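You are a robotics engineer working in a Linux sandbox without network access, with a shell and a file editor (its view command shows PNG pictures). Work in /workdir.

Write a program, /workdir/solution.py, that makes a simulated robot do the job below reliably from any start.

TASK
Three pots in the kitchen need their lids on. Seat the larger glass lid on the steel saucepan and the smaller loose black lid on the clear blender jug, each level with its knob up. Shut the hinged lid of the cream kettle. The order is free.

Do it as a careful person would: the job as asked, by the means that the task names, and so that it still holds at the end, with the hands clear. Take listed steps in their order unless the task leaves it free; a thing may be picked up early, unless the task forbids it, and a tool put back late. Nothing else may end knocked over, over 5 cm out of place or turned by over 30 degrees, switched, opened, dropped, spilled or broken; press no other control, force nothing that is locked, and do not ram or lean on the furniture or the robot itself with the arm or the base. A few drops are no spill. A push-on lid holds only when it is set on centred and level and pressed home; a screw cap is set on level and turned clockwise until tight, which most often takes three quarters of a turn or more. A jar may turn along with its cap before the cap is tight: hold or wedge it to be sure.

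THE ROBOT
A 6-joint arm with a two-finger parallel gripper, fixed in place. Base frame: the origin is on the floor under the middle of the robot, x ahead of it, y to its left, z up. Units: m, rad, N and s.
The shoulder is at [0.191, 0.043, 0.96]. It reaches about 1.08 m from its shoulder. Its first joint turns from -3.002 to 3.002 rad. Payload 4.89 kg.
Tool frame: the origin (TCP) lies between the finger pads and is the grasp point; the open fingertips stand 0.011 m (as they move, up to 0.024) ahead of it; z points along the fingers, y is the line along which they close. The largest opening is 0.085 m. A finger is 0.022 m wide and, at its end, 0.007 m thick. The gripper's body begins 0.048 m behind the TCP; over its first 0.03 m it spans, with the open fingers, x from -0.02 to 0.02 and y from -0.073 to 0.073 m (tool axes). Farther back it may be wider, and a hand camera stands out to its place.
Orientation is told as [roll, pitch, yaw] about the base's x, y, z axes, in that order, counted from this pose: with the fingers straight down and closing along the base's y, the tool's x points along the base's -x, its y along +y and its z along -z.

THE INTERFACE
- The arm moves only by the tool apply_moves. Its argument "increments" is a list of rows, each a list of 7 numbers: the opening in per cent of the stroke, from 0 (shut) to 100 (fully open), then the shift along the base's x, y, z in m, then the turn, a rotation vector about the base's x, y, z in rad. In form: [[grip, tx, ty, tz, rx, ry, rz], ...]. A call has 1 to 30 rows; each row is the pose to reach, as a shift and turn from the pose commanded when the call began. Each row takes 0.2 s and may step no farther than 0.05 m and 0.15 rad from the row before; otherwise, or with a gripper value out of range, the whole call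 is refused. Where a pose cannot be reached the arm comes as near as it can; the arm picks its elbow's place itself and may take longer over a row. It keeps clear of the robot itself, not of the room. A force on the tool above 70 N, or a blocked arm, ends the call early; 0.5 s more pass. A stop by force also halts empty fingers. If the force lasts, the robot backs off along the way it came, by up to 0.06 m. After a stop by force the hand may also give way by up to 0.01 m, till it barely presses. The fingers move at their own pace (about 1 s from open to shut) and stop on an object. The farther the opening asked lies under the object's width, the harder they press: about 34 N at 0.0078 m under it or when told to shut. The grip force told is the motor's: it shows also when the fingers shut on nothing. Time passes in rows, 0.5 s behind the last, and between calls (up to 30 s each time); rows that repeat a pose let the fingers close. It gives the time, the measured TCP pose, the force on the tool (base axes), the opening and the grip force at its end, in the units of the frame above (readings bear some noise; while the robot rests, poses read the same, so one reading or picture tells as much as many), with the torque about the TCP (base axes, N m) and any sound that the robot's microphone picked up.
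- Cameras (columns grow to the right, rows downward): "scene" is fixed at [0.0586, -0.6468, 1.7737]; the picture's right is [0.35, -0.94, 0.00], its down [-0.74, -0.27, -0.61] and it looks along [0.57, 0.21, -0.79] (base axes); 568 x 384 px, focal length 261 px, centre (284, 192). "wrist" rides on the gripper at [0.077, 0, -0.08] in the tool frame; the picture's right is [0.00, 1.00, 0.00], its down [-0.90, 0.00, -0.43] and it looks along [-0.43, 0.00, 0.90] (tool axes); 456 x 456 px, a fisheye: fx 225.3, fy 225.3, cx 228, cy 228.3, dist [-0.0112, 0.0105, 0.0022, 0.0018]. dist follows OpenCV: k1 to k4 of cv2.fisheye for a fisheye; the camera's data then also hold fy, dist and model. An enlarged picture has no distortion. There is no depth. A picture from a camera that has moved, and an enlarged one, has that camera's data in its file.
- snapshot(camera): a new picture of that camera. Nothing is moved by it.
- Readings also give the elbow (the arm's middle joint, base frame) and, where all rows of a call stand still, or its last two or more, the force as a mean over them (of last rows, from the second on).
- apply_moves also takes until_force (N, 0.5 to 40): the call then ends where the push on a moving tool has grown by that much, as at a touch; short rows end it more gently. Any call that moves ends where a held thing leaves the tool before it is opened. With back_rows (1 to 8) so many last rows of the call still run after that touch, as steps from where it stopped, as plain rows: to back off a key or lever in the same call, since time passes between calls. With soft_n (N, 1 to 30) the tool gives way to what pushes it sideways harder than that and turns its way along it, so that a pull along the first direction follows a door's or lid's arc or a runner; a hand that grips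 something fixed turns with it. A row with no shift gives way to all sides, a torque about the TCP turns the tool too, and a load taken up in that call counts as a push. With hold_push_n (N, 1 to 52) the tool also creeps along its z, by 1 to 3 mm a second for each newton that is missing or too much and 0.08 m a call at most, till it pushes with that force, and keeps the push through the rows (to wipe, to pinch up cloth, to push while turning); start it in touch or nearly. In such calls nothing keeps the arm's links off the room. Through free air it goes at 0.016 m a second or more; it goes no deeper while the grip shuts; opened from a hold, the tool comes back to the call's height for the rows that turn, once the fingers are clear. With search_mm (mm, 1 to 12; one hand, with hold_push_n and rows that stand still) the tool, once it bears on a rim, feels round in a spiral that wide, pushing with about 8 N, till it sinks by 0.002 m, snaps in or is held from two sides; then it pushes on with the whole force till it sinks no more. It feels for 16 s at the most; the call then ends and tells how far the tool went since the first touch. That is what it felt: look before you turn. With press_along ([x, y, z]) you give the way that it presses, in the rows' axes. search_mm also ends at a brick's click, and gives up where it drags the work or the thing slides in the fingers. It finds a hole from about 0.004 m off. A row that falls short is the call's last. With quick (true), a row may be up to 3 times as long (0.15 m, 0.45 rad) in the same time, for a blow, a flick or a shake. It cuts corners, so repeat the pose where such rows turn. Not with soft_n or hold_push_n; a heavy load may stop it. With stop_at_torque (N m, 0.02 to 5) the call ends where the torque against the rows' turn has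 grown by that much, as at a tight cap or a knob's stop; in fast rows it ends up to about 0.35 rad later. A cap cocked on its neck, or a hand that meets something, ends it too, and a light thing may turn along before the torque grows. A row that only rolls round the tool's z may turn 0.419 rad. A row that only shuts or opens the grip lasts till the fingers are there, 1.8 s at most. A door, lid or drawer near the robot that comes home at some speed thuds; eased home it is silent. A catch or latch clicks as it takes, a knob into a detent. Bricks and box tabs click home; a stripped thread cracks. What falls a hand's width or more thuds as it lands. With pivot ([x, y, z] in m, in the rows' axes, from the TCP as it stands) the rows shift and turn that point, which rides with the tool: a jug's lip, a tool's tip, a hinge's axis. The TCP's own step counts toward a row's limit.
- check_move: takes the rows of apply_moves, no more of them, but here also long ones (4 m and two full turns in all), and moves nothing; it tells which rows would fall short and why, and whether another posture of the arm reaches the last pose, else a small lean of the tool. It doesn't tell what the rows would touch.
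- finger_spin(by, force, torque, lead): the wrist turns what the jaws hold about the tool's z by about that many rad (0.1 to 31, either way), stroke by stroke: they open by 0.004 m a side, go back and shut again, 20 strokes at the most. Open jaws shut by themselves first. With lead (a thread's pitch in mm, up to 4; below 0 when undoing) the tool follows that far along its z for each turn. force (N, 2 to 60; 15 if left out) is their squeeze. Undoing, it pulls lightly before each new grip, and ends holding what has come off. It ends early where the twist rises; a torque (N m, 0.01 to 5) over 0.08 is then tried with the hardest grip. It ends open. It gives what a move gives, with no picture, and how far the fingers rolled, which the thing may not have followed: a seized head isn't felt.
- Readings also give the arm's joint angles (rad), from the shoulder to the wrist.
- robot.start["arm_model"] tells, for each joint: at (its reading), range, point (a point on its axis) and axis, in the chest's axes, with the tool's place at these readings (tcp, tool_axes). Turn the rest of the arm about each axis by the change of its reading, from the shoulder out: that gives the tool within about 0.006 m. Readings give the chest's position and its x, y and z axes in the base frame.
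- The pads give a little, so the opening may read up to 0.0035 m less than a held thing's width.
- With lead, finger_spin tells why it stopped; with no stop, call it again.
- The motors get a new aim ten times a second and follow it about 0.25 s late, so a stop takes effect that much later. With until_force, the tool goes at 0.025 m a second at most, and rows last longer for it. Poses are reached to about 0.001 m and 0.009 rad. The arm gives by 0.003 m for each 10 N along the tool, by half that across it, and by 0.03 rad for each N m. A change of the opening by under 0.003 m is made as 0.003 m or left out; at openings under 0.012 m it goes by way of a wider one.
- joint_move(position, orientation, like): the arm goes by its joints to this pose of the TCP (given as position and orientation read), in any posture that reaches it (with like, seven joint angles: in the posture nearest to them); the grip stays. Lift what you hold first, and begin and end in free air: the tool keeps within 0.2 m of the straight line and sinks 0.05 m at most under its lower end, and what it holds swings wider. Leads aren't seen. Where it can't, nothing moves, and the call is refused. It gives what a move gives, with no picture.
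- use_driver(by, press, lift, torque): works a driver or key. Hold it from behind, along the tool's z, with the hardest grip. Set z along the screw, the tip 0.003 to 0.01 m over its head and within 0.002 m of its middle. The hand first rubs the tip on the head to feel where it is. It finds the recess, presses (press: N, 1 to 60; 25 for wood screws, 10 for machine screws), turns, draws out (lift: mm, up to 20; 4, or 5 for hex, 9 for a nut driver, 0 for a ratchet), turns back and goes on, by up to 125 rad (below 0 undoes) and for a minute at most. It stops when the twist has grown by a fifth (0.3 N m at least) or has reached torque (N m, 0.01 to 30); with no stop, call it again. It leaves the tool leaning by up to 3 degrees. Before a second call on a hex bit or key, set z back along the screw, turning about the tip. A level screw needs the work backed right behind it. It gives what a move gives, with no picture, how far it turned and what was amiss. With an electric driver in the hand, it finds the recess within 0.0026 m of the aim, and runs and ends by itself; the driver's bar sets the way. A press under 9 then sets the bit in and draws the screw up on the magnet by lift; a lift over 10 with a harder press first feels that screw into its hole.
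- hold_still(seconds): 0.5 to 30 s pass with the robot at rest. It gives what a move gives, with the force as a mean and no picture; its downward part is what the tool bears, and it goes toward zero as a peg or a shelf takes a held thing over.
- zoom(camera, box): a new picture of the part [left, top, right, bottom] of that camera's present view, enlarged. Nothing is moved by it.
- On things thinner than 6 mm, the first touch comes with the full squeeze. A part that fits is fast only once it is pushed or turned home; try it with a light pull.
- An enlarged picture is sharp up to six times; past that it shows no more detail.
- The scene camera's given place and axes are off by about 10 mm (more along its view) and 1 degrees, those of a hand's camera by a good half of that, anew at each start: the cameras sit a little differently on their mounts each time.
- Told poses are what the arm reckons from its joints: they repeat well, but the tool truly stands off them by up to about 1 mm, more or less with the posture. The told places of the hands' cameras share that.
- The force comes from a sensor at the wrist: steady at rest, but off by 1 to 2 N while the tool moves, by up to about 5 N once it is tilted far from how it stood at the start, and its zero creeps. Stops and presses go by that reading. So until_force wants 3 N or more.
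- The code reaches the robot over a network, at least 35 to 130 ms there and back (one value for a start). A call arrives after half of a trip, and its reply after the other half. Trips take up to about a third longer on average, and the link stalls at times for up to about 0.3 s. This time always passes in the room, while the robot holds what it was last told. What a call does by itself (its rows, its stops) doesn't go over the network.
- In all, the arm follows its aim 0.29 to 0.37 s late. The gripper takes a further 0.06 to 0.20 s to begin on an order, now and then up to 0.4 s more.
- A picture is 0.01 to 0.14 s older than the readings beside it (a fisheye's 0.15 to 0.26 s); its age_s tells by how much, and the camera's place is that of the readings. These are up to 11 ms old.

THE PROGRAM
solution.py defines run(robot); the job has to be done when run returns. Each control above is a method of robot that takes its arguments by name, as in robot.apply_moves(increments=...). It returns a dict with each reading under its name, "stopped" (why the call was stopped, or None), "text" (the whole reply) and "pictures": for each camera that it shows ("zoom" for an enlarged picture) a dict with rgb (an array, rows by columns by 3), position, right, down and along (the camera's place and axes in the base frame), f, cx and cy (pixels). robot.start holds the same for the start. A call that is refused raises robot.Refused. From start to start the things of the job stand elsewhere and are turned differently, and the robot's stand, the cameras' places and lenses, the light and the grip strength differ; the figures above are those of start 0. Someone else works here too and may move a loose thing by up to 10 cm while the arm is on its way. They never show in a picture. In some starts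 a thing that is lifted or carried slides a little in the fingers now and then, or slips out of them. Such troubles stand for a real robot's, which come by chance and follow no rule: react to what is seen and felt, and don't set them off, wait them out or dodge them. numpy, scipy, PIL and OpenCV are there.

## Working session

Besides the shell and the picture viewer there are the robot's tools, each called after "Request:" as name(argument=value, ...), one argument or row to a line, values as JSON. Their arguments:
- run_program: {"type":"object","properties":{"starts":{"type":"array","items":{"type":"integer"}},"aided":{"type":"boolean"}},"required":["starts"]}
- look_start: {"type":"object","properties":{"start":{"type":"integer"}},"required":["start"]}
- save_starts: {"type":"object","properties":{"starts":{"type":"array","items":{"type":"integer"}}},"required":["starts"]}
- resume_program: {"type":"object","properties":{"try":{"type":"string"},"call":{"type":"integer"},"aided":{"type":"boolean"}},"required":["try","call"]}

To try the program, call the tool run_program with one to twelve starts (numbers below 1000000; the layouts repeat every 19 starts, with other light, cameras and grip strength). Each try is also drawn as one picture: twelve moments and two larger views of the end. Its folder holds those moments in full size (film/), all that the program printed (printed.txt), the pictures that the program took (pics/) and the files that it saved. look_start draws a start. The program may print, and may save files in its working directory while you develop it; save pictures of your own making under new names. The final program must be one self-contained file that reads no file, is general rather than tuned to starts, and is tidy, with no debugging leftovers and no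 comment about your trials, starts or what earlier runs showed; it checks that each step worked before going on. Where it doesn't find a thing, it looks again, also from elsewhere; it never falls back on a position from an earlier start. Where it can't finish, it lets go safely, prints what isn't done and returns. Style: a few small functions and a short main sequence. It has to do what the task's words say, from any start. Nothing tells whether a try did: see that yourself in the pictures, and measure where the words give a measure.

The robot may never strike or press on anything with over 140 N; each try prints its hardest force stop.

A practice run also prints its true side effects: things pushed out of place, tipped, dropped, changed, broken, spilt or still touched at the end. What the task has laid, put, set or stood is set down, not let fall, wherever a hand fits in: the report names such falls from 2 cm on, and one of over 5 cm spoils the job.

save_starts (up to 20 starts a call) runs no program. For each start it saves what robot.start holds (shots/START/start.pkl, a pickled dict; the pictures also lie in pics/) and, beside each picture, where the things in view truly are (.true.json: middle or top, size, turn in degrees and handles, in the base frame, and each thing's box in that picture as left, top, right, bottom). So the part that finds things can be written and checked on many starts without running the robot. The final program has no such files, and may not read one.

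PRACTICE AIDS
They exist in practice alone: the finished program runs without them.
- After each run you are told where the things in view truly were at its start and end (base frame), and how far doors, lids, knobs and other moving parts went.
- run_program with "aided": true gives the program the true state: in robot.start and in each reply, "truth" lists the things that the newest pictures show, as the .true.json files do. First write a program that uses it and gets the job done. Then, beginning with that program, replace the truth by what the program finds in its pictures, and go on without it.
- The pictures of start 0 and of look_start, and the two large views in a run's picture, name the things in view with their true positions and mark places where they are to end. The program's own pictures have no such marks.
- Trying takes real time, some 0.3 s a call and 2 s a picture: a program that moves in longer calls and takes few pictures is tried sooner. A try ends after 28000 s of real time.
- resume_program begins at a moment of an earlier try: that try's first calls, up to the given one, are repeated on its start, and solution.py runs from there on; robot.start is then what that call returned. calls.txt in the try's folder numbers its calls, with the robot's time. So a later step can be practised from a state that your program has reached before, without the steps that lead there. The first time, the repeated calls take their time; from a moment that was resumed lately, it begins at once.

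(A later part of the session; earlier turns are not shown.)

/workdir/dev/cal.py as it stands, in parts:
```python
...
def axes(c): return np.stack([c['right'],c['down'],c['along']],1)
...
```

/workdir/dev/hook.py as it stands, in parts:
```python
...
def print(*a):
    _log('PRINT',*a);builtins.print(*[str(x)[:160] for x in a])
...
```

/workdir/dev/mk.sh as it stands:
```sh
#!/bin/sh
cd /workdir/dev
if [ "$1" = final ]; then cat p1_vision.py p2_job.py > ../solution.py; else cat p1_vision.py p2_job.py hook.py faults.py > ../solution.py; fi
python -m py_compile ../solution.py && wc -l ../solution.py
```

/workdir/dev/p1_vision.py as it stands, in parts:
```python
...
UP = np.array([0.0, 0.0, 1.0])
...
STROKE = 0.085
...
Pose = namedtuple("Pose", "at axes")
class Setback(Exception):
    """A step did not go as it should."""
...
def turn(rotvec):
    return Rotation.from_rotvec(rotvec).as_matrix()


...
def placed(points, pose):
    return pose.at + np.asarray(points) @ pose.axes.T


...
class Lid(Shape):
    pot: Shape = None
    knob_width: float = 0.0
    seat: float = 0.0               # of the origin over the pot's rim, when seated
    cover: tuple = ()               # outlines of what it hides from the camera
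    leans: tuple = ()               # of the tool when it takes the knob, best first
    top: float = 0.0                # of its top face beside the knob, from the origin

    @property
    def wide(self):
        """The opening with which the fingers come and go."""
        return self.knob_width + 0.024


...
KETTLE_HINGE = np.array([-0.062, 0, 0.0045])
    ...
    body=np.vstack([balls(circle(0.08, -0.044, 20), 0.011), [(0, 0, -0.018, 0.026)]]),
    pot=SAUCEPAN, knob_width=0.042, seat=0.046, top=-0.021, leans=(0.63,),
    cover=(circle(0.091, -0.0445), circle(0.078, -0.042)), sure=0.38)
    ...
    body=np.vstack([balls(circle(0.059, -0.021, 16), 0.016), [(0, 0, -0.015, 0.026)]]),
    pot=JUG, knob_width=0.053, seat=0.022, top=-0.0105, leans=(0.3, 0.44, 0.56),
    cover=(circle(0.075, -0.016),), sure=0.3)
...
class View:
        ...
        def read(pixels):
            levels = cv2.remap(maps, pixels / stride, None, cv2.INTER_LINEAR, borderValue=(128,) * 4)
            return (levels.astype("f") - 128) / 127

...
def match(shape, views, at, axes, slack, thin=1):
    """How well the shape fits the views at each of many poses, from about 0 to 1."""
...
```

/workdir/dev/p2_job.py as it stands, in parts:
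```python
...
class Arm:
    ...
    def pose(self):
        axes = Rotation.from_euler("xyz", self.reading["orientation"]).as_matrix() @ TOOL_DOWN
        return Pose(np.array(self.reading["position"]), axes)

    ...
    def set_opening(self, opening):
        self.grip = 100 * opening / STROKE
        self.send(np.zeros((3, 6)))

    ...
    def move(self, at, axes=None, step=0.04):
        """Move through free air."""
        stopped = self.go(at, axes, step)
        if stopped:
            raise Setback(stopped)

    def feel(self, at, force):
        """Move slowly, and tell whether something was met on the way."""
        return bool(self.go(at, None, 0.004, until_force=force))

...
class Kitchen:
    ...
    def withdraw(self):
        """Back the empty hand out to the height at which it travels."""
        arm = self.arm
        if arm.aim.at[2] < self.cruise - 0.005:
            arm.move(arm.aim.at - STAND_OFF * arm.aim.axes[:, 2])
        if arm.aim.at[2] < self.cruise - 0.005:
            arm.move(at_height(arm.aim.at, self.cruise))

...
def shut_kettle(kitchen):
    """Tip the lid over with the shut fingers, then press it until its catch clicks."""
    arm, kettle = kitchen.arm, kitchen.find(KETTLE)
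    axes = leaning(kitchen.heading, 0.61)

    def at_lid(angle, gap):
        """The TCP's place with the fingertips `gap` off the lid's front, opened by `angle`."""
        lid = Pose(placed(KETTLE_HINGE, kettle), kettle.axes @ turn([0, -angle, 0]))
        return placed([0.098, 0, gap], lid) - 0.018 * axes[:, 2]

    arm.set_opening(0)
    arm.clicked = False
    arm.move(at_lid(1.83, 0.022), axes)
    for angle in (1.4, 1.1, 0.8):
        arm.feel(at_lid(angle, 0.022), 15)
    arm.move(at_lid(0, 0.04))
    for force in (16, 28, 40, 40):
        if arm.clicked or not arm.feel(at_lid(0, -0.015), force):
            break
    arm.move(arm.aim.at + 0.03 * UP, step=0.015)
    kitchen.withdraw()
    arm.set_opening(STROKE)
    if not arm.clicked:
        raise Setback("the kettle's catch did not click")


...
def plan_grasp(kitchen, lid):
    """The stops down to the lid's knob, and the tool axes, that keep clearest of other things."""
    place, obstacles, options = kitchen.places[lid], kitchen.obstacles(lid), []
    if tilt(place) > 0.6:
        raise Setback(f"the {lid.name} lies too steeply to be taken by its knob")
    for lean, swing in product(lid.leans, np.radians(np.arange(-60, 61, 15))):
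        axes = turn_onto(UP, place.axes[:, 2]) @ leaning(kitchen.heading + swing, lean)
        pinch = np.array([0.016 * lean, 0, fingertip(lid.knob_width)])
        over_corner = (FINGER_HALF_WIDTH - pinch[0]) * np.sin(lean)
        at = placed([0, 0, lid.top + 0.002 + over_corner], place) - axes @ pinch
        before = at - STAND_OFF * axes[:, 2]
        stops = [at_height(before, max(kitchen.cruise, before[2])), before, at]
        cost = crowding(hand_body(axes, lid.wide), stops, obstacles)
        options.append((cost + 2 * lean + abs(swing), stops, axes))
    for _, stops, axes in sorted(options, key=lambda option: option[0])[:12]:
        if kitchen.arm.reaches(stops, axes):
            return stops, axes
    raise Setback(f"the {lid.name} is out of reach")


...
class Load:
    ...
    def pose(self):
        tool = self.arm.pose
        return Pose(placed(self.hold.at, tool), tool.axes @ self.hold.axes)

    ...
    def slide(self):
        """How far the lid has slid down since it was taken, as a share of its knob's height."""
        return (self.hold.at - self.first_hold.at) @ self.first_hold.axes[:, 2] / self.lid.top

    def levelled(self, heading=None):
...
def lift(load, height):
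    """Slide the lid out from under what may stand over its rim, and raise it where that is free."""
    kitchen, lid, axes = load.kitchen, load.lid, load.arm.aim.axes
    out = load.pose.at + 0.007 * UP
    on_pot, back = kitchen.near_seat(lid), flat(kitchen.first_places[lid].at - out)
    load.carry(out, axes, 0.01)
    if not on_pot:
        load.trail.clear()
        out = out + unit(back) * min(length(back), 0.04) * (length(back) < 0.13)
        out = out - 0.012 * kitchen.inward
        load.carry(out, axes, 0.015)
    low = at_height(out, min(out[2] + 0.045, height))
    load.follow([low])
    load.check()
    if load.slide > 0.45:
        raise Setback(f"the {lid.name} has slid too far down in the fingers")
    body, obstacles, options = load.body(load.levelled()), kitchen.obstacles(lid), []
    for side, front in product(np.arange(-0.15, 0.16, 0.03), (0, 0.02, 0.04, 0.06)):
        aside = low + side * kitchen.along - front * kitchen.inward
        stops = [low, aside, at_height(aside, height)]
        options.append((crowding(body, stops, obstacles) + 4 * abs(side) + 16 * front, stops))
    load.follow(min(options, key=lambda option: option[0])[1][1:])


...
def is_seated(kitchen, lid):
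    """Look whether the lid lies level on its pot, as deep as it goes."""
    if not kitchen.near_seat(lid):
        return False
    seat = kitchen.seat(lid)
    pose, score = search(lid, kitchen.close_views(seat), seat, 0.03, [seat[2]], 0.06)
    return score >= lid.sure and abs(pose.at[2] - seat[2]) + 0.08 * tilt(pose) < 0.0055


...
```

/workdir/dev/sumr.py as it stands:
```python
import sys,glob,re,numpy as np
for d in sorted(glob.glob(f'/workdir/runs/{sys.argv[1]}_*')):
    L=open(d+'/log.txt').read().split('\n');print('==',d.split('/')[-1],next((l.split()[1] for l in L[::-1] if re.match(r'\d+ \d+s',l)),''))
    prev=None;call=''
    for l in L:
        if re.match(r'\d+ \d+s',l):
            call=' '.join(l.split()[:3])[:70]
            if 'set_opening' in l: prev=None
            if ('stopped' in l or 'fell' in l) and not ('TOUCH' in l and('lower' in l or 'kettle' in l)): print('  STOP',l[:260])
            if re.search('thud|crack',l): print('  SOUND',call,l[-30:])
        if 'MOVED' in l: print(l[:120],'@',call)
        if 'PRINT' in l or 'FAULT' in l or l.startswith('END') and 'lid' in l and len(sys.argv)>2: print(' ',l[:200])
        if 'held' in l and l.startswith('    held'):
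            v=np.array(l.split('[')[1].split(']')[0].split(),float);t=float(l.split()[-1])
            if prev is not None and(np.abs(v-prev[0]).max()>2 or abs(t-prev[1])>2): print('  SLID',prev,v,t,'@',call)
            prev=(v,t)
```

```bash
cd /workdir; python dev/sumr.py 013 | cut -c1-200; echo; grep -A1 -B3 -h "PRINT.*sit right" runs/013_start{2002,3003}/log.txt | grep -E "search|PRINT" | cut -c1-160; echo; sed -n 12,42p runs/013_start5005/log.txt | cut -c1-190
```

```text
== 013_start1001 189s
  FAULT ('off', 'black lid')
  SLID (array([ -0.2,   5. , -29.4]), 0.0) [  0.4   3.9 -32.8] 1.0 @ 103 146s t_lid_on>set_on_pot>set_on_pot>lift>follow>carry
  SLID (array([  0.4,   3.9, -32.8]), 1.0) [  2.5   4.5 -37.5] 7.0 @ 104 149s n_pot>bring_over_pot>bring_over_pot>follow>carry
  SLID (array([  2.5,   4.5, -37.5]), 7.0) [ -1.7   4.4 -36.7] 0.0 @ 106 152s n_pot>bring_over_pot>bring_over_pot>follow>carry
  FAULT ('off', 'glass lid')
  SLID (array([ -2.1,   3.8, -37.2]), 0.0) [ -0.2   4.2 -37.6] 4.0 @ 110 159s put_lid_on>set_on_pot>set_on_pot>lower>feel
  SLID (array([ -0.3,   4. , -37.8]), 4.0) [ -2.    3.7 -37.3] 0.0 @ 113 163s n_pot>bring_over_pot>bring_over_pot>follow>carry
== 013_start2002 297s
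  MOVED blender lid [0.4349 0.4292 0.919 ] [0.4094 0.4448 0.919 ] tilt 0 @ 48 75s put_lid_on>take
  STOP 49 78s put_lid_on>take>feel [0.434  0.427  0.9531] F [1.5, -0.4, 0.8] w 0.0771 {'until_force': 5} stopped in row 14: TOUCH 
  FAULT ('off', 'black lid')
  MOVED blender lid [0.6074 0.4575 1.124 ] [0.6025 0.4568 1.119 ] tilt 5 @ 76 120s put_lid_on>set_opening
  PRINT Setback: the black lid does not sit right.
  SLID (array([  1.4,  -0.8, -30.4]), 5.0) [ -0.1   0.9 -30. ] 1.0 @ 109 156s t_lid_on>set_on_pot>set_on_pot>lift>follow>carry
  FAULT ('off', 'glass lid')
  MOVED saucepan lid [0.309  0.6923 1.087 ] [0.3076 0.6923 1.083 ] tilt 4 @ 163 229s put_lid_on>set_opening
  PRINT Setback: the glass lid does not sit right.
  SLID (array([  2.3,   5. , -29.8]), 4.0) [  0.2   6.  -29.3] 1.0 @ 197 266s t_lid_on>set_on_pot>set_on_pot>lift>follow>carry
== 013_start3003 381s
  SLID (array([ -0.7,  -0.8, -29.1]), 0.0) [ -1.1   0.1 -35.9] 0.0 @ 54 86s put_lid_on>set_on_pot>set_on_pot>lift>carry
  PRINT Setback: the black lid has slid too far down in the fingers.
  STOP 89 132s t_lid_on>set_on_pot>set_on_pot>lift>follow>carry [0.3804 0.4857 1.0029] F [-0.4, -0.2, 0.5] w 0.0336  stopped in row 4: the held thing left the tool 
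  MOVED blender lid [0.379  0.4879 0.926 ] [0.379  0.4851 0.919 ] tilt 0 @ 89 132s t_lid_on>set_on_pot>set_on_pot>lift>follow>carry
  PRINT Setback: the black lid slipped out of the fingers.
  FAULT ('off', 'black lid')
  MOVED blender lid [0.5989 0.4943 1.124 ] [0.5989 0.4985 1.12  ] tilt 12 @ 130 190s put_lid_on>set_opening
  PRINT Setback: the black lid does not sit right.
  SLID (array([ -0.6,  -4.7, -29.7]), 12.0) [ -0.6   1.1 -29.6] 1.0 @ 163 226s t_lid_on>set_on_pot>set_on_pot>lift>follow>carry
  FAULT ('off', 'glass lid')
  MOVED saucepan lid [0.3345 0.7686 1.087 ] [0.3352 0.7736 1.084 ] tilt 6 @ 216 298s put_lid_on>set_opening
  PRINT Setback: the glass lid does not sit right.
  SLID (array([ -1. ,   1.1, -29.6]), 4.0) [  0.1   4.6 -29.2] 4.0 @ 252 338s t_lid_on>set_on_pot>set_on_pot>lift>follow>carry
  SLID (array([  0.5,   4.5, -29. ]), 4.0) [ -2.8   4.8 -29.6] 5.0 @ 255 343s n_pot>bring_over_pot>bring_over_pot>follow>carry
  SLID (array([ -0.9,   5.2, -29.6]), 5.0) [ -0.6   3.9 -29.4] 1.0 @ 258 349s put_lid_on>set_on_pot>set_on_pot>lower>feel
== 013_start4004 317s
  SLID (array([  0.1,  -0.2, -30. ]), 0.0) [  0.1  -0.1 -33.6] 0.0 @ 57 91s t_lid_on>set_on_pot>set_on_pot>lift>follow>carry
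  FAULT ('unseen', 'blender jug')
  PRINT Setback: the blender jug is not to be seen under the lid.
  SLID (array([ -0.1,   1. , -30.4]), 0.0) [  0.2   1.5 -37.3] 0.0 @ 99 152s t_lid_on>set_on_pot>set_on_pot>lift>follow>carry
  SLID (array([ -0.1,   0.6, -37.3]), 0.0) [ -0.1  -4.8 -37.1] 9.0 @ 102 157s n_pot>bring_over_pot>bring_over_pot>follow>carry
  SLID (array([ -0.1,  -4.8, -37.1]), 9.0) [  0.1   0.8 -37.9] 0.0 @ 104 160s put_lid_on>set_on_pot>set_on_pot>carry
  SLID (array([  0. ,   3.7, -29.4]), 0.0) [  1.8   2.5 -34.4] 4.0 @ 144 212s n_pot>bring_over_pot>bring_over_pot>follow>carry
  SLID (array([  1.8,   2.5, -34.4]), 4.0) [  0.4   3.4 -36.6] 4.0 @ 146 215s n_pot>bring_over_pot>bring_over_pot>follow>carry
  FAULT ('unseen', 'saucepan')
  SLID (array([  0.4,   3.4, -36.6]), 4.0) [ -1.8   3.1 -35.9] 1.0 @ 148 218s put_lid_on>put_back>carry
  PRINT Setback: the saucepan is not to be seen under the lid.
  MOVED saucepan lid [0.0863 0.4893 0.929 ] [0.0552 0.5699 0.929 ] tilt 0 @ 176 257s put_lid_on>take
  SLID (array([  0.1,   4. , -30. ]), 0.0) [ -2.1   2.7 -34.6] 6.0 @ 198 293s n_pot>bring_over_pot>bring_over_pot>follow>carry
  SLID (array([ -2.1,   2.7, -34.6]), 6.0) [  1.1   2.4 -34.6] 1.0 @ 200 296s put_lid_on>set_on_pot>set_on_pot>carry
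== 013_start5005 404s
  FAULT ('lost', 'saucepan')
  FAULT ('lost', 'black lid')
  FAULT deaf
  PRINT Setback: the kettle's catch did not click.
  STOP 88 135s shut_kettle>feel [0.0746 0.7824 1.1435] F [-1.1, 1.7, 3.7] w 0.0 {'until_force': 40} stopped in row 8: the force on the tool passed its limit at 72 N (the readings are from after the st
  PRINT Setback: the kettle's catch did not click.
  STOP 108 170s shut_kettle>feel [0.0749 0.7841 1.1435] F [-1.1, 2.6, 3.7] w 0.0 {'until_force': 40} stopped in row 7: the force on the tool passed its limit at 73 N (the readings are from after the s
  PRINT Setback: the kettle's catch did not click.
  STOP 128 205s shut_kettle>feel [0.0746 0.784  1.1436] F [-1.5, 2.4, 3.8] w 0.0 {'until_force': 40} stopped in row 7: the force on the tool passed its limit at 74 N (the readings are from after the s
  PRINT Setback: the kettle's catch did not click.
  STOP 148 240s shut_kettle>feel [0.0747 0.783  1.1435] F [-1.2, 1.0, 4.9] w 0.0 {'until_force': 40} stopped in row 8: the force on the tool passed its limit at 74 N (the readings are from after the s
  PRINT Setback: the kettle's catch did not click.
  STOP 168 275s shut_kettle>feel [0.075  0.7836 1.1437] F [-1.2, 0.5, 4.2] w 0.0 {'until_force': 40} stopped in row 7: the force on the tool passed its limit at 73 N (the readings are from after the s
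  PRINT Setback: the kettle's catch did not click.
  PRINT Not done: shutting the kettle.
== 013_start8008 181s
  SLID (array([  0.4,   0.1, -30.6]), 0.0) [ -0.1  -2.2 -34.1] 1.0 @ 57 86s t_lid_on>set_on_pot>set_on_pot>lift>follow>carry
  FAULT ('potmoved', 'black lid')
  FAULT ('potmoved', 'glass lid')

    search black lid 2 [0.6021 0.4566 1.1353] err [-0.3 -0.2  1.3] tilt 5.7 score 0.44
PRINT Setback: the black lid does not sit right.
    search glass lid 2 [0.3068 0.693  1.107 ] err [-0.8  0.8 -0.5] tilt 3.3 score 0.61
PRINT Setback: the glass lid does not sit right.
    search black lid 2 [0.6002 0.5016 1.136 ] err [1.3 3.1 1. ] tilt 11.2 score 0.46
PRINT Setback: the black lid does not sit right.
    search glass lid 2 [0.3367 0.778  1.109 ] err [1.5 4.4 0.5] tilt 2.1 score 0.59
PRINT Setback: the glass lid does not sit right.

    search glass lid 6 [0.0806 0.4888 0.9526] err [ 0.7 -1.2 -0.9] tilt 0.0 score 0.54
    search black lid 6 [0.3301 0.4995 0.9339] err [-0.1 -0.4 -0.1] tilt 0.0 score 0.42
FAULT ('lost', 'black lid')
14 25s survey>find>close_views [0.619  0.6747 1.1998] F [-0.3, 0.3, -0.6] w 0.0851   
    search saucepan 2 [0.6828 0.4929 1.0811] err [ 355.1 -297.2   22.1] tilt 0.0 score 0.34
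19 29s survey>find>close_views [0.6235 0.3826 1.2111] F [-0.5, 0.0, -0.6] w 0.0851   
22 31s survey>find>close_views [0.7427 0.3828 1.2107] F [-0.2, 0.1, -0.5] w 0.0851   
    search saucepan 2 [0.537  0.564  1.0829] err [ 209.3 -226.1   23.9] tilt 0.0 score 0.23
24 37s survey>find>look_around [-0.0738  0.4435  1.2701] F [0.2, 0.6, -0.1] w 0.0851   
26 40s survey>find>look_around [0.003  0.48   1.2701] F [-0.3, 0.0, -0.4] w 0.0851   
28 42s survey>find>look_around [0.2247 0.4691 1.2703] F [-0.1, -0.2, -0.3] w 0.0851   
30 45s survey>find>look_around [0.4442 0.3407 1.2698] F [0.0, 0.7, -0.2] w 0.0851   
32 47s survey>find>look_around [0.2785 0.4388 1.2697] F [0.3, 1.1, 0.3] w 0.0851   
    search saucepan 5 [0.3287 0.7887 1.0577] err [ 1.  -1.4 -1.3] tilt 0.0 score 0.41
35 53s survey>find>close_views [0.2691 0.6784 1.1995] F [-0.3, 0.8, -0.8] w 0.0851   
38 55s survey>find>close_views [0.3895 0.6787 1.2002] F [-0.1, 0.4, -0.6] w 0.0851   
    search saucepan 2 [0.3288 0.7901 1.0577] err [ 1.1 -0.  -1.3] tilt 0.0 score 0.68
41 59s survey>find>close_views [0.6202 0.384  1.1996] F [0.2, -0.6, -0.2] w 0.0851   
44 61s survey>find>close_views [0.7409 0.3845 1.1994] F [0.0, 0.4, -0.6] w 0.0851   
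    search black lid 2 [0.3273 0.5008 0.931 ] err [-2.9  0.9 -3. ] tilt 0.0 score 0.39
    search black lid 2 [0.5467 0.5177 1.1189] err [216.5  17.8 184.9] tilt 4.3 score 0.17
47 66s survey>find>close_views [0.3874 0.3907 1.2001] F [0.0, 0.4, -0.2] w 0.0851   
50 68s survey>find>close_views [0.2679 0.3905 1.2001] F [0.1, 0.7, -0.5] w 0.0851   
    search black lid 2 [0.3303 0.5    0.9323] err [ 0.1  0.  -1.7] tilt 0.0 score 0.45
    search black lid 2 [0.3309 0.498  0.9381] err [ 0.7 -1.9  4.1] tilt 4.7 score 0.44
52 70s set_opening [0.2681 0.3905 1.2001] F [0.1, 0.7, -0.5] w 0.0851   
54 74s shut_kettle>find>close_views [0.0994 0.6824 1.2391] F [-0.1, 0.3, -0.6] w 0.0851   
57 75s shut_kettle>find>close_views [-0.0206  0.682   1.2392] F [-0.6, 0.7, -0.3] w 0.0851   
    search kettle 2 [0.0386 0.798  1.1096] err [-0.1 -0.3 -0.9] tilt 0.0 score 0.48
59 79s shut_kettle>set_opening [-0.0205  0.6821  1.2393] F [-0.5, 0.5, -0.1] w 0.0   
60 80s shut_kettle [-0.0694  0.7862  1.218 ] F [-0.7, 1.0, -0.3] w 0.0   
```

```bash
cd /workdir; python - <<'E'
import glob,re,numpy as np
def vec(l,k=0): return np.array(re.findall(r'\[(.*?)\]',l)[k].replace(',',' ').split(),float)
G=[];B=[];S=[];SV={}
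for d in sorted(glob.glob('runs/01[023]_*')):
    L=open(d+'/log.txt').read().split('\n')
    for i,l in enumerate(L):
        if 'search kettle 2' in l: kz=vec(l)[2]
        if l.endswith('click'): G.append(vec(l)[2]-kz-.0045-.018*np.cos(.61))
        if 'take>set_opening' in l and ' w 0.05' in l:
            pr=[x for x in L[:i] if 'take>feel' in x][-1]
            if vec(l)[2]<1: B.append((vec(pr)[2],vec(l)[2],vec(l,1)[2]-vec(pr,1)[2]))
        m=re.match(r'\s+search (.*) 6 .*score (.*)',l)
        if m: SV.setdefault(m.group(1),[]).append(float(m.group(2)))
        if 'is_seated>close_views' in l and 'search' in L[i+1]:
            x=L[i+1];S.append((x.split()[1],vec(x)[2],float(x.split()[-3]),float(x.split()[-1])))
print('gap',np.round(np.sort(G)*1e3,1))
for b in sorted(B): print(np.round(b,4),end=' ')
print()
for k in SV: print(k,np.sort(SV[k])[:6],max(SV[k]))
for n in('black','glass'):
    a=np.array([s[1:] for s in S if s[0]==n]);print(n,'z',np.sort(a[:,0]).round(4),'tilt',np.sort(a[:,1]),'score',a[:,2].min(),a[:,2].max())
E
```

```text
gap [13.7 14.1 14.3 14.6 14.9 15.  15.1 15.1 15.2 15.2 15.2 15.2 15.3 15.3
 15.3 15.5 15.5 15.7 15.8 15.9 16.  16.3]
[0.9466 0.9474 2.6   ] [ 0.9469  0.9474 -0.1   ] [ 0.9471  0.9476 -0.3   ] [ 0.9473  0.9474 -0.2   ] [0.9475 0.9477 0.2   ] [0.948  0.9483 0.    ] [0.948  0.9483 0.8   ] [0.9484 0.9486 0.1   ] [ 0.9485  0.9487 -0.2   ] [0.9485 0.9488 0.3   ] [ 0.9488  0.949  -0.3   ] [ 0.9488  0.949  -0.2   ] [0.9488 0.9491 2.5   ] [0.949  0.9492 4.2   ] [0.9491 0.9492 1.    ] [0.9492 0.9493 0.    ] [0.9492 0.9494 1.9   ] [ 0.9493  0.9495 -0.4   ] [0.9495 0.9496 0.5   ] [0.9495 0.9497 0.2   ] [0.9495 0.9498 1.    ] [0.9496 0.9498 1.8   ] [ 0.9499  0.9501 -0.1   ] [0.95   0.9501 0.1   ] [0.9501 0.9503 0.1   ] [0.9503 0.9506 0.2   ]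 
kettle [0.35 0.35 0.35 0.35 0.36 0.37] 0.42
saucepan [0.3  0.34 0.34 0.35 0.39 0.39] 0.53
blender jug [0.36 0.37 0.37 0.39 0.4  0.41] 0.53
glass lid [0.52 0.52 0.53 0.54 0.54 0.55] 0.65
black lid [0.41 0.42 0.42 0.42 0.43 0.43] 0.55
black z [1.1241 1.125  1.1251 1.1252 1.1255 1.1257 1.1257 1.1258 1.1259 1.126
 1.126  1.126  1.1262 1.1263 1.1264 1.1264 1.1267 1.1267 1.1268 1.1268
 1.1268 1.127  1.127  1.127  1.1271 1.1271 1.1274 1.1274 1.1275 1.1276
 1.1277 1.1277 1.1277 1.1278 1.1279 1.1279 1.128  1.128  1.128  1.1282
 1.1284 1.1285 1.1287 1.1291 1.1349 1.1353 1.136  1.1364] tilt [ 0.1  0.1  0.1  0.2  0.2  0.2  0.2  0.2  0.3  0.3  0.3  0.3  0.4  0.4
  0.4  0.4  0.4  0.4  0.4  0.4  0.5  0.5  0.5  0.5  0.5  0.6  0.6  0.6
  0.6  0.6  0.6  0.7  0.7  0.7  0.7  0.9  0.9  0.9  1.   1.2  1.2  1.3
  1.3  1.3  5.6  5.7 10.9 11.2] score 0.39 0.52
glass z [1.1028 1.1031 1.1035 1.1036 1.1037 1.1041 1.1044 1.1045 1.1047 1.1048
 1.105  1.105  1.1052 1.1052 1.1053 1.1054 1.1055 1.1056 1.1058 1.1059
 1.1059 1.1061 1.107  1.1074 1.109  1.1093] tilt [0.1 0.5 0.5 0.5 0.6 0.8 0.8 0.9 0.9 1.1 1.3 1.3 1.3 1.5 1.7 1.7 1.7 1.9
 1.9 2.  2.1 2.1 2.2 2.2 3.3 3.5] score 0.57 0.69
```

```bash
cd /workdir; python - <<'E'
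p='dev/p2_job.py'; s=open(p).read()
def rep(a,b):
    global s
    assert s.count(a)==1,(s.count(a),a)
    s=s.replace(a,b)
rep('''    for force in (16, 28, 40, 40):
        if arm.clicked or not arm.feel(at_lid(0, -0.015), force):
            break
    arm.move(arm.aim.at + 0.03 * UP, step=0.015)
    kitchen.withdraw()
    arm.set_opening(STROKE)
    if not arm.clicked:
        raise Setback("the kettle's catch did not click")
''','''    for force in (16, 30):
        if not arm.feel(at_lid(0, -0.03), force) or arm.clicked:
            break
    stays_down = abs(arm.pose.at[2] - at_lid(0, 0)[2]) < 0.0025
    arm.move(arm.aim.at + 0.03 * UP, step=0.015)
    kitchen.withdraw()
    arm.set_opening(STROKE)
    if not (arm.clicked or stays_down):
        raise Setback("the kettle's lid did not catch")
''')
rep('''        """The TCP's place with the fingertips `gap` off the lid's front, opened by `angle`."""
        lid = Pose(placed(KETTLE_HINGE, kettle), kettle.axes @ turn([0, -angle, 0]))
        return placed([0.098, 0, gap], lid) - 0.018 * axes[:, 2]
''','''        """The TCP's place with the fingertips `gap` off the lid's front, opened by `angle`."""
        lid = Pose(placed(KETTLE_HINGE, kettle), kettle.axes @ turn([0, -angle, 0]))
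        return placed([0.098, 0, 0.015 + gap], lid) - 0.018 * axes[:, 2]
''')
rep('at_lid(1.83, 0.022)','at_lid(1.83, 0.007)')
rep('at_lid(angle, 0.022)','at_lid(angle, 0.007)')
rep('at_lid(0, 0.04)','at_lid(0, 0.025)')
rep('< 0.0055','< 0.006')
rep('lid.top + 0.002 + over_corner','over_corner - lid.depth')
rep('''        return (self.hold.at - self.first_hold.at) @ self.first_hold.axes[:, 2] / self.lid.top
''','''        return (self.first_hold.at - self.hold.at) @ self.first_hold.axes[:, 2] / self.lid.depth
''')
rep("as a share of its knob's height","as a share of the grip's depth")
rep('load.slide > 0.45','load.slide > 0.5')
open(p,'w').write(s)
p='dev/p1_vision.py'; s=open(p).read()
rep('''    top: float = 0.0                # of its top face beside the knob, from the origin
''','''    depth: float = 0.0              # to which the fingertips go under the origin
''')
rep('top=-0.021','depth=0.019')
rep('top=-0.0105','depth=0.0105')
open(p,'w').write(s)
E
dev/mk.sh
```

```text
1009 ../solution.py
```

Request:
run_program(
  starts=[5012,6006,6015,7007,7016,9009],
  aided=true,
)

```text
start 5012: the program ran to its end; ended at 226 s after 164 calls; force stops 0; side effects: none; picture: runs/014_start5012/film.png
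truly, at the start (base frame, m): saucepan lid middle [0.45, -0.323, 0.929], turned 91.0 degrees; saucepan middle [0.844, -0.231, 1.014], turned 45.0 degrees; blender lid middle [0.622, -0.085, 0.919], turned -135.0 degrees; blender jug middle [0.859, 0.186, 1.003], turned 49.0 degrees; kettle lid middle [0.589, -0.54, 1.172], turned to 82.0 degrees (shut 0.0, open 82.0); bowl middle [0.274, -0.444, 0.931], turned -135.0 degrees
truly, at the end (base frame, m): saucepan lid middle [0.785, -0.29, 1.08], turned 91.0 degrees; saucepan middle [0.844, -0.231, 1.014], turned 45.0 degrees; blender lid middle [0.842, 0.169, 1.112], turned -132.0 degrees; blender jug middle [0.859, 0.186, 1.003], turned 49.0 degrees; kettle lid middle [0.625, -0.505, 1.115], turned to -0.0 degrees (shut 0.0, open 82.0); teaspoon middle [1.073, 0.369, 0.907], turned -125.0 degrees
truly, parts that move: kettle lid turns from 0 (shut) to 82 (open) degrees: 82 at the start, -0 to 82 on the way, -0 at the end; toaster lever slides from 0 (shut) to 76 (open) mm: -0 at the start, -0 to -0 on the way, -0 at the end; toaster browning dial turns from 0 (shut) to 250 (open) degrees: 100 at the start, 100 to 100 on the way, 100 at the end; kettle switch turns from 0 (shut) to 14 (open) degrees: 0 at the start, 0 to 0 on the way, 0 at the end; induction plate heat dial turns from 210 (shut) to 0 (open) degrees: 210 at the start, 210 to 210 on the way, 210 at the end; sandwich press plate turns from 0 (shut) to 100 (open) degrees: -0 at the start, -0 to -0 on the way, -0 at the end; toaster cancel button slides from 0 (shut) to 2 (open) mm: -0 at the start, -0 to -0 on the way, -0 at the end; sandwich press switch turns from -7 (shut) to 7 (open) degrees: -7 at the start, -7 to -7 on the way, -7 at the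 end

start 6006: the program ran to its end; ended at 346 s after 260 calls; force stops 0; side effects: none; picture: runs/014_start6006/film.png
truly, at the start (base frame, m): saucepan lid middle [0.379, -0.327, 0.929], turned 79.0 degrees; saucepan middle [0.773, -0.231, 1.014], turned 45.0 degrees; blender lid middle [0.53, -0.08, 0.919], turned -131.0 degrees; blender jug middle [0.696, 0.088, 1.003], turned -126.0 degrees; kettle lid middle [0.519, -0.54, 1.172], turned to 82.0 degrees (shut 0.0, open 82.0)
truly, at the end (base frame, m): saucepan lid middle [0.715, -0.291, 1.08], turned 76.0 degrees; saucepan middle [0.773, -0.231, 1.014], turned 45.0 degrees; blender lid middle [0.709, 0.109, 1.112], turned -124.0 degrees; blender jug middle [0.696, 0.088, 1.003], turned -126.0 degrees; kettle lid middle [0.554, -0.505, 1.115], turned to -0.0 degrees (shut 0.0, open 82.0)
truly, parts that move: kettle lid turns from 0 (shut) to 82 (open) degrees: 82 at the start, -0 to 82 on the way, -0 at the end; kettle switch turns from 0 (shut) to 14 (open) degrees: 0 at the start, 0 to 0 on the way, 0 at the end; toaster lever slides from 0 (shut) to 76 (open) mm: -0 at the start, -0 to -0 on the way, -0 at the end; toaster browning dial turns from 0 (shut) to 250 (open) degrees: 100 at the start, 100 to 100 on the way, 100 at the end; toaster cancel button slides from 0 (shut) to 2 (open) mm: -0 at the start, -0 to -0 on the way, -0 at the end; induction plate heat dial turns from 210 (shut) to 0 (open) degrees: 210 at the start, 210 to 210 on the way, 210 at the end; sandwich press switch turns from -7 (shut) to 7 (open) degrees: -7 at the start, -7 to -7 on the way, -7 at the end; sandwich press plate turns from 0 (shut) to 100 (open) degrees: -0 at the start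, -0 to -0 on the way, -0 at the end
Setback: the black lid slipped out of the fingers.
Setback: the black lid slipped out of the fingers.
Setback: the black lid slipped out of the fingers.
Setback: the glass lid slipped out of the fingers.

start 6015: the program ran to its end; ended at 324 s after 250 calls; force stops 0; side effects: none; picture: runs/014_start6015/film.png
truly, at the start (base frame, m): saucepan lid middle [0.432, -0.365, 0.929], turned 97.0 degrees; saucepan middle [0.808, -0.266, 1.014], turned 45.0 degrees; blender lid middle [0.587, -0.12, 0.919], turned -135.0 degrees; blender jug middle [0.738, 0.041, 1.003], turned 45.0 degrees; kettle lid middle [0.554, -0.575, 1.172], turned to 82.0 degrees (shut 0.0, open 82.0)
truly, at the end (base frame, m): saucepan lid middle [0.75, -0.326, 1.08], turned 94.0 degrees; saucepan middle [0.808, -0.266, 1.014], turned 45.0 degrees; blender lid middle [0.72, 0.022, 1.112], turned -133.0 degrees; blender jug middle [0.738, 0.041, 1.003], turned 45.0 degrees; kettle lid middle [0.589, -0.54, 1.115], turned to -0.0 degrees (shut 0.0, open 82.0); sandwich press switch middle [0.868, -0.005, 0.928], turned to -7.0 degrees (shut -7.0, open 7.0)
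truly, parts that move: kettle lid turns from 0 (shut) to 82 (open) degrees: 82 at the start, -0 to 82 on the way, -0 at the end; kettle switch turns from 0 (shut) to 14 (open) degrees: 0 at the start, 0 to 0 on the way, 0 at the end; toaster lever slides from 0 (shut) to 76 (open) mm: -0 at the start, -0 to -0 on the way, -0 at the end; toaster browning dial turns from 0 (shut) to 250 (open) degrees: 100 at the start, 100 to 100 on the way, 100 at the end; toaster cancel button slides from 0 (shut) to 2 (open) mm: -0 at the start, -0 to -0 on the way, -0 at the end; induction plate heat dial turns from 210 (shut) to 0 (open) degrees: 210 at the start, 210 to 210 on the way, 210 at the end; sandwich press switch turns from -7 (shut) to 7 (open) degrees: -7 at the start, -7 to -7 on the way, -7 at the end; sandwich press plate turns from 0 (shut) to 100 (open) degrees: -0 at the start, -0 to -0 on the way, -0 at the end
Setback: the black lid slipped out of the fingers.
Setback: the black lid slipped out of the fingers.
Setback: the black lid slipped out of the fingers.
Setback: the glass lid slipped out of the fingers.

start 7007: the program ran to its end; ended at 278 s after 207 calls; force stops 0; side effects: none; picture: runs/014_start7007/film.png
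truly, at the start (base frame, m): saucepan lid middle [0.45, -0.323, 0.929], turned 91.0 degrees; saucepan middle [0.844, -0.231, 1.014], turned 45.0 degrees; blender lid middle [0.622, -0.085, 0.919], turned -135.0 degrees; blender jug middle [0.859, 0.186, 1.003], turned 49.0 degrees; kettle lid middle [0.589, -0.54, 1.172], turned to 82.0 degrees (shut 0.0, open 82.0)
truly, at the end (base frame, m): saucepan lid middle [0.785, -0.289, 1.08], turned 90.0 degrees; saucepan middle [0.844, -0.231, 1.014], turned 45.0 degrees; blender lid middle [0.84, 0.167, 1.112], turned -126.0 degrees; blender jug middle [0.859, 0.187, 1.003], turned 49.0 degrees; kettle lid middle [0.625, -0.505, 1.115], turned to -0.0 degrees (shut 0.0, open 82.0); teaspoon middle [1.073, 0.369, 0.907], turned -125.0 degrees
truly, parts that move: kettle lid turns from 0 (shut) to 82 (open) degrees: 82 at the start, -0 to 82 on the way, -0 at the end; toaster lever slides from 0 (shut) to 76 (open) mm: -0 at the start, -0 to -0 on the way, -0 at the end; toaster browning dial turns from 0 (shut) to 250 (open) degrees: 100 at the start, 100 to 100 on the way, 100 at the end; kettle switch turns from 0 (shut) to 14 (open) degrees: 0 at the start, 0 to 0 on the way, 0 at the end; induction plate heat dial turns from 210 (shut) to 0 (open) degrees: 210 at the start, 210 to 210 on the way, 210 at the end; toaster cancel button slides from 0 (shut) to 2 (open) mm: -0 at the start, -0 to -0 on the way, -0 at the end; sandwich press plate turns from 0 (shut) to 100 (open) degrees: -0 at the start, -0 to -0 on the way, -0 at the end; sandwich press switch turns from -7 (shut) to 7 (open) degrees: -7 at the start, -7 to -7 on the way, -7 at the end
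Setback: the black lid slipped out of the fingers.
Setback: the glass lid slipped out of the fingers.

start 7016: the program ran to its end; ended at 271 s after 197 calls; force stops 0; side effects: none; picture: runs/014_start7016/film.png
truly, at the start (base frame, m): saucepan lid middle [0.428, -0.306, 0.929], turned -28.0 degrees; saucepan middle [0.844, -0.231, 1.014], turned 45.0 degrees; blender lid middle [0.622, -0.085, 0.919], turned -135.0 degrees; blender jug middle [0.803, 0.081, 1.003], turned 45.0 degrees; kettle lid middle [0.589, -0.54, 1.172], turned to 82.0 degrees (shut 0.0, open 82.0)
truly, at the end (base frame, m): saucepan lid middle [0.784, -0.29, 1.08], turned -27.0 degrees; saucepan middle [0.844, -0.231, 1.014], turned 45.0 degrees; blender lid middle [0.783, 0.064, 1.112], turned -135.0 degrees; blender jug middle [0.802, 0.081, 1.003], turned 45.0 degrees; kettle lid middle [0.625, -0.505, 1.115], turned to -0.0 degrees (shut 0.0, open 82.0); sandwich press plate middle [1.061, 0.028, 0.993], turned to -0.0 degrees (shut 0.0, open 100.0)
truly, parts that move: kettle lid turns from 0 (shut) to 82 (open) degrees: 82 at the start, -0 to 82 on the way, -0 at the end; toaster lever slides from 0 (shut) to 76 (open) mm: -0 at the start, -0 to -0 on the way, -0 at the end; toaster browning dial turns from 0 (shut) to 250 (open) degrees: 100 at the start, 100 to 100 on the way, 100 at the end; kettle switch turns from 0 (shut) to 14 (open) degrees: 0 at the start, 0 to 0 on the way, 0 at the end; induction plate heat dial turns from 210 (shut) to 0 (open) degrees: 210 at the start, 210 to 210 on the way, 210 at the end; toaster cancel button slides from 0 (shut) to 2 (open) mm: -0 at the start, -0 to -0 on the way, -0 at the end; sandwich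 press switch turns from -7 (shut) to 7 (open) degrees: -7 at the start, -7 to -7 on the way, -7 at the end; sandwich press plate turns from 0 (shut) to 100 (open) degrees: -0 at the start, -0 to -0 on the way, -0 at the end
Setback: the black lid slipped out of the fingers.
Setback: the glass lid slipped out of the fingers.

start 9009: the program ran to its end; ended at 302 s after 221 calls; force stops 0; side effects: none; picture: runs/014_start9009/film.png
truly, at the start (base frame, m): saucepan lid middle [0.426, -0.378, 0.929], turned -9.0 degrees; saucepan middle [0.809, -0.323, 1.014], turned 62.0 degrees; blender lid middle [0.636, -0.103, 0.919], turned 46.0 degrees; blender jug middle [0.803, 0.011, 1.003], turned 45.0 degrees; kettle lid middle [0.589, -0.611, 1.172], turned to 82.0 degrees (shut 0.0, open 82.0)
truly, at the end (base frame, m): saucepan lid middle [0.77, -0.397, 1.08], turned -9.0 degrees; saucepan middle [0.809, -0.323, 1.014], turned 62.0 degrees; blender lid middle [0.784, -0.007, 1.112], turned 50.0 degrees; blender jug middle [0.803, 0.011, 1.003], turned 45.0 degrees; kettle lid middle [0.625, -0.575, 1.115], turned to -0.0 degrees (shut 0.0, open 82.0); sandwich press plate middle [1.061, -0.043, 0.993], turned to -0.0 degrees (shut 0.0, open 100.0)
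truly, parts that move: kettle lid turns from 0 (shut) to 82 (open) degrees: 82 at the start, -0 to 82 on the way, -0 at the end; induction plate heat dial turns from 210 (shut) to 0 (open) degrees: 210 at the start, 210 to 210 on the way, 210 at the end; kettle switch turns from 0 (shut) to 14 (open) degrees: 0 at the start, 0 to 0 on the way, 0 at the end; toaster lever slides from 0 (shut) to 76 (open) mm: -0 at the start, -0 to -0 on the way, -0 at the end; toaster cancel button slides from 0 (shut) to 2 (open) mm: -0 at the start, -0 to -0 on the way, -0 at the end; toaster browning dial turns from 0 (shut) to 250 (open) degrees: 100 at the start, 100 to 100 on the way, 100 at the end; sandwich press switch turns from -7 (shut) to 7 (open) degrees: -7 at the start, -7 to -7 on the way, -7 at the end; sandwich press plate turns from 0 (shut) to 100 (open) degrees: -0 at the start, -0 to -0 on the way, -0 at the end
Setback: the black lid does not sit right.
Setback: the glass lid does not sit right.
```

```bash
cd /workdir; python dev/sumr.py 014 | cut -c1-185 | sed 's/set_on_pot>//g; s/bring_over_pot>bring_over_pot/bop/'
```

```text
== 014_start5012 226s
  FAULT ('lost', 'saucepan')
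  FAULT ('lost', 'black lid')
  FAULT deaf
  SLID (array([ -0.4,   5.2, -29.9]), 0.0) [  1.9   4.2 -35.4] 4.0 @ 141 197s n_pot>bop>follow>carry
  SLID (array([  1.9,   4.2, -35.4]), 4.0) [ -0.7   4.2 -35.1] 0.0 @ 143 200s n_pot>bop>follow>carry
== 014_start6006 346s
  MOVED blender lid [0.3182 0.4313 0.919 ] [0.3458 0.4434 0.919 ] tilt 0 @ 48 72s put_lid_on>take
  STOP 49 76s put_lid_on>take>feel [0.3156 0.4274 0.9546] F [0.9, -1.7, 1.4] w 0.0773 {'until_force': 5} stopped in row 13: TOUCH 
  FAULT ('drop', 'black lid')
  SOUND 68 103s bring_over_pot>set_opening .4, -0.9, 0.2] w 0.0777   thud
  MOVED blender lid [0.3168 0.4172 1.154 ] [0.3253 0.413  0.919 ] tilt 0 @ 68 103s bring_over_pot>set_opening
  PRINT Setback: the black lid slipped out of the fingers.
  STOP 99 141s t_lid_on>lift>follow>carry [0.3169 0.4162 1.1536] F [1.3, -1.3, -0.4] w 0.0136  stopped in row 6: the held thing left the tool thud
  SOUND 99 141s t_lid_on>lift>follow>carry  held thing left the tool thud
  MOVED blender lid [0.3175 0.4179 0.971 ] [0.3281 0.4172 0.919 ] tilt 0 @ 99 141s t_lid_on>lift>follow>carry
  PRINT Setback: the black lid slipped out of the fingers.
  STOP 128 178s t_lid_on>lift>follow>carry [0.3173 0.4164 1.0002] F [0.9, -1.3, -0.5] w 0.0333  stopped in row 4: the held thing left the tool 
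  MOVED blender lid [0.3168 0.4186 0.926 ] [0.314  0.4144 0.919 ] tilt 0 @ 128 178s t_lid_on>lift>follow>carry
  PRINT Setback: the black lid slipped out of the fingers.
  FAULT ('drop', 'glass lid')
  SOUND 205 277s bring_over_pot>set_opening 5, -1.6, -0.2] w 0.0665   thud
  MOVED saucepan lid [0.0368 0.4865 1.117 ] [0.0396 0.4921 0.929 ] tilt 0 @ 205 277s bring_over_pot>set_opening
  PRINT Setback: the glass lid slipped out of the fingers.
  SLID (array([ -0.1,   4. , -28.5]), 0.0) [  1.3   2.9 -31.5] 3.0 @ 236 316s t_lid_on>lift>follow>carry
  SLID (array([  1.6,   2.5, -31.9]), 3.0) [ -0.4   2.5 -31.4] 0.0 @ 239 322s n_pot>bop>follow>carry
== 014_start6015 324s
  STOP 57 84s t_lid_on>lift>follow>carry [0.3292 0.4873 1.1404] F [-0.4, -0.9, -0.2] w 0.0346  stopped in row 6: the held thing left the tool thud
  SOUND 57 84s t_lid_on>lift>follow>carry  held thing left the tool thud
  MOVED blender lid [0.3295 0.4879 0.971 ] [0.3281 0.4893 0.919 ] tilt 0 @ 57 84s t_lid_on>lift>follow>carry
  PRINT Setback: the black lid slipped out of the fingers.
  STOP 86 119s t_lid_on>lift>follow>carry [0.3298 0.4863 0.9997] F [-0.5, -0.7, -0.3] w 0.04  stopped in row 4: the held thing left the tool 
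  MOVED blender lid [0.3302 0.4886 0.926 ] [0.3281 0.4907 0.919 ] tilt 0 @ 86 119s t_lid_on>lift>follow>carry
  PRINT Setback: the black lid slipped out of the fingers.
  FAULT ('drop', 'black lid')
  SOUND 119 162s bring_over_pot>set_opening 5, -1.3, -0.4] w 0.0774   thud
  MOVED blender lid [0.3295 0.4879 1.155 ] [0.3373 0.4745 0.919 ] tilt 0 @ 119 162s bring_over_pot>set_opening
  PRINT Setback: the black lid slipped out of the fingers.
  FAULT ('drop', 'glass lid')
  SOUND 195 256s bring_over_pot>set_opening 0, -2.2, -0.3] w 0.0669   thud
  MOVED saucepan lid [0.046  0.5523 1.117 ] [0.0474 0.5494 0.929 ] tilt 0 @ 195 256s bring_over_pot>set_opening
  PRINT Setback: the glass lid slipped out of the fingers.
== 014_start7007 278s
  MOVED blender lid [0.3797 0.4999 0.919 ] [0.4766 0.495  0.919 ] tilt 0 @ 49 76s put_lid_on>take>feel
  FAULT ('off', 'black lid')
  MOVED blender lid [0.6993 0.4886 1.153 ] [0.7064 0.4844 1.12  ] tilt 11 @ 74 114s put_lid_on>set_opening
  PRINT Setback: the black lid slipped out of the fingers.
  SLID (array([ -3.4,  10.9, -27.9]), 11.0) [ -0.5   1.9 -30.2] 9.0 @ 101 146s t_lid_on>lift>follow>carry
  SLID (array([ -0.5,   1.9, -30.2]), 9.0) [  0.9   6.6 -29.4] 1.0 @ 103 148s t_lid_on>lift>follow>carry
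  FAULT ('off', 'glass lid')
  MOVED saucepan lid [0.3394 0.7707 1.117 ] [0.3394 0.7722 1.084 ] tilt 8 @ 154 216s put_lid_on>set_opening
  PRINT Setback: the glass lid slipped out of the fingers.
  SLID (array([ -3.1,   7.8, -29.3]), 8.0) [ -0.5   7.7 -29.2] 5.0 @ 182 249s t_lid_on>lift>follow>carry
  SLID (array([ -0.5,   7.7, -29.2]), 5.0) [ -0.4   5.3 -29.4] 2.0 @ 184 251s n_pot>bop>follow>carry
== 014_start7016 270s
  FAULT ('off', 'black lid')
  MOVED blender lid [0.5841 0.5233 1.153 ] [0.5897 0.5176 1.12  ] tilt 12 @ 64 100s put_lid_on>set_opening
  PRINT Setback: the black lid slipped out of the fingers.
  SLID (array([ -4.7,   5.1, -27.1]), 12.0) [ -0.5   1.8 -27.7] 1.0 @ 92 134s t_lid_on>lift>follow>carry
  FAULT ('off', 'glass lid')
  MOVED saucepan lid [0.338  0.7707 1.118 ] [0.3401 0.77   1.084 ] tilt 8 @ 144 206s put_lid_on>set_opening
  PRINT Setback: the glass lid slipped out of the fingers.
  SLID (array([ -2.4,   6.5, -28.1]), 8.0) [  0.1   5.2 -28.6] 1.0 @ 172 240s t_lid_on>lift>follow>carry
== 014_start9009 302s
  STOP 49 78s put_lid_on>take>feel [0.3765 0.5229 0.9509] F [-0.4, 0.8, 2.4] w 0.0775 {'until_force': 5} stopped in row 15: TOUCH 
  MOVED blender lid [0.3769 0.5226 0.919 ] [0.3564 0.5459 0.919 ] tilt 0 @ 49 78s put_lid_on>take>feel
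  FAULT ('off', 'black lid')
  MOVED blender lid [0.5487 0.5897 1.125 ] [0.5494 0.5777 1.122 ] tilt 17 @ 75 120s put_lid_on>set_opening
  PRINT Setback: the black lid does not sit right.
  SLID (array([ -0.3,  10.5, -31.5]), 17.0) [  0.3  -1.6 -33.1] 4.0 @ 108 158s t_lid_on>lift>follow>carry
  SLID (array([  0.3,  -1.6, -33.1]), 4.0) [  0.2   1.8 -33.2] 1.0 @ 110 160s t_lid_on>lift>follow>carry
  FAULT ('off', 'glass lid')
  PRINT Setback: the glass lid does not sit right.
```

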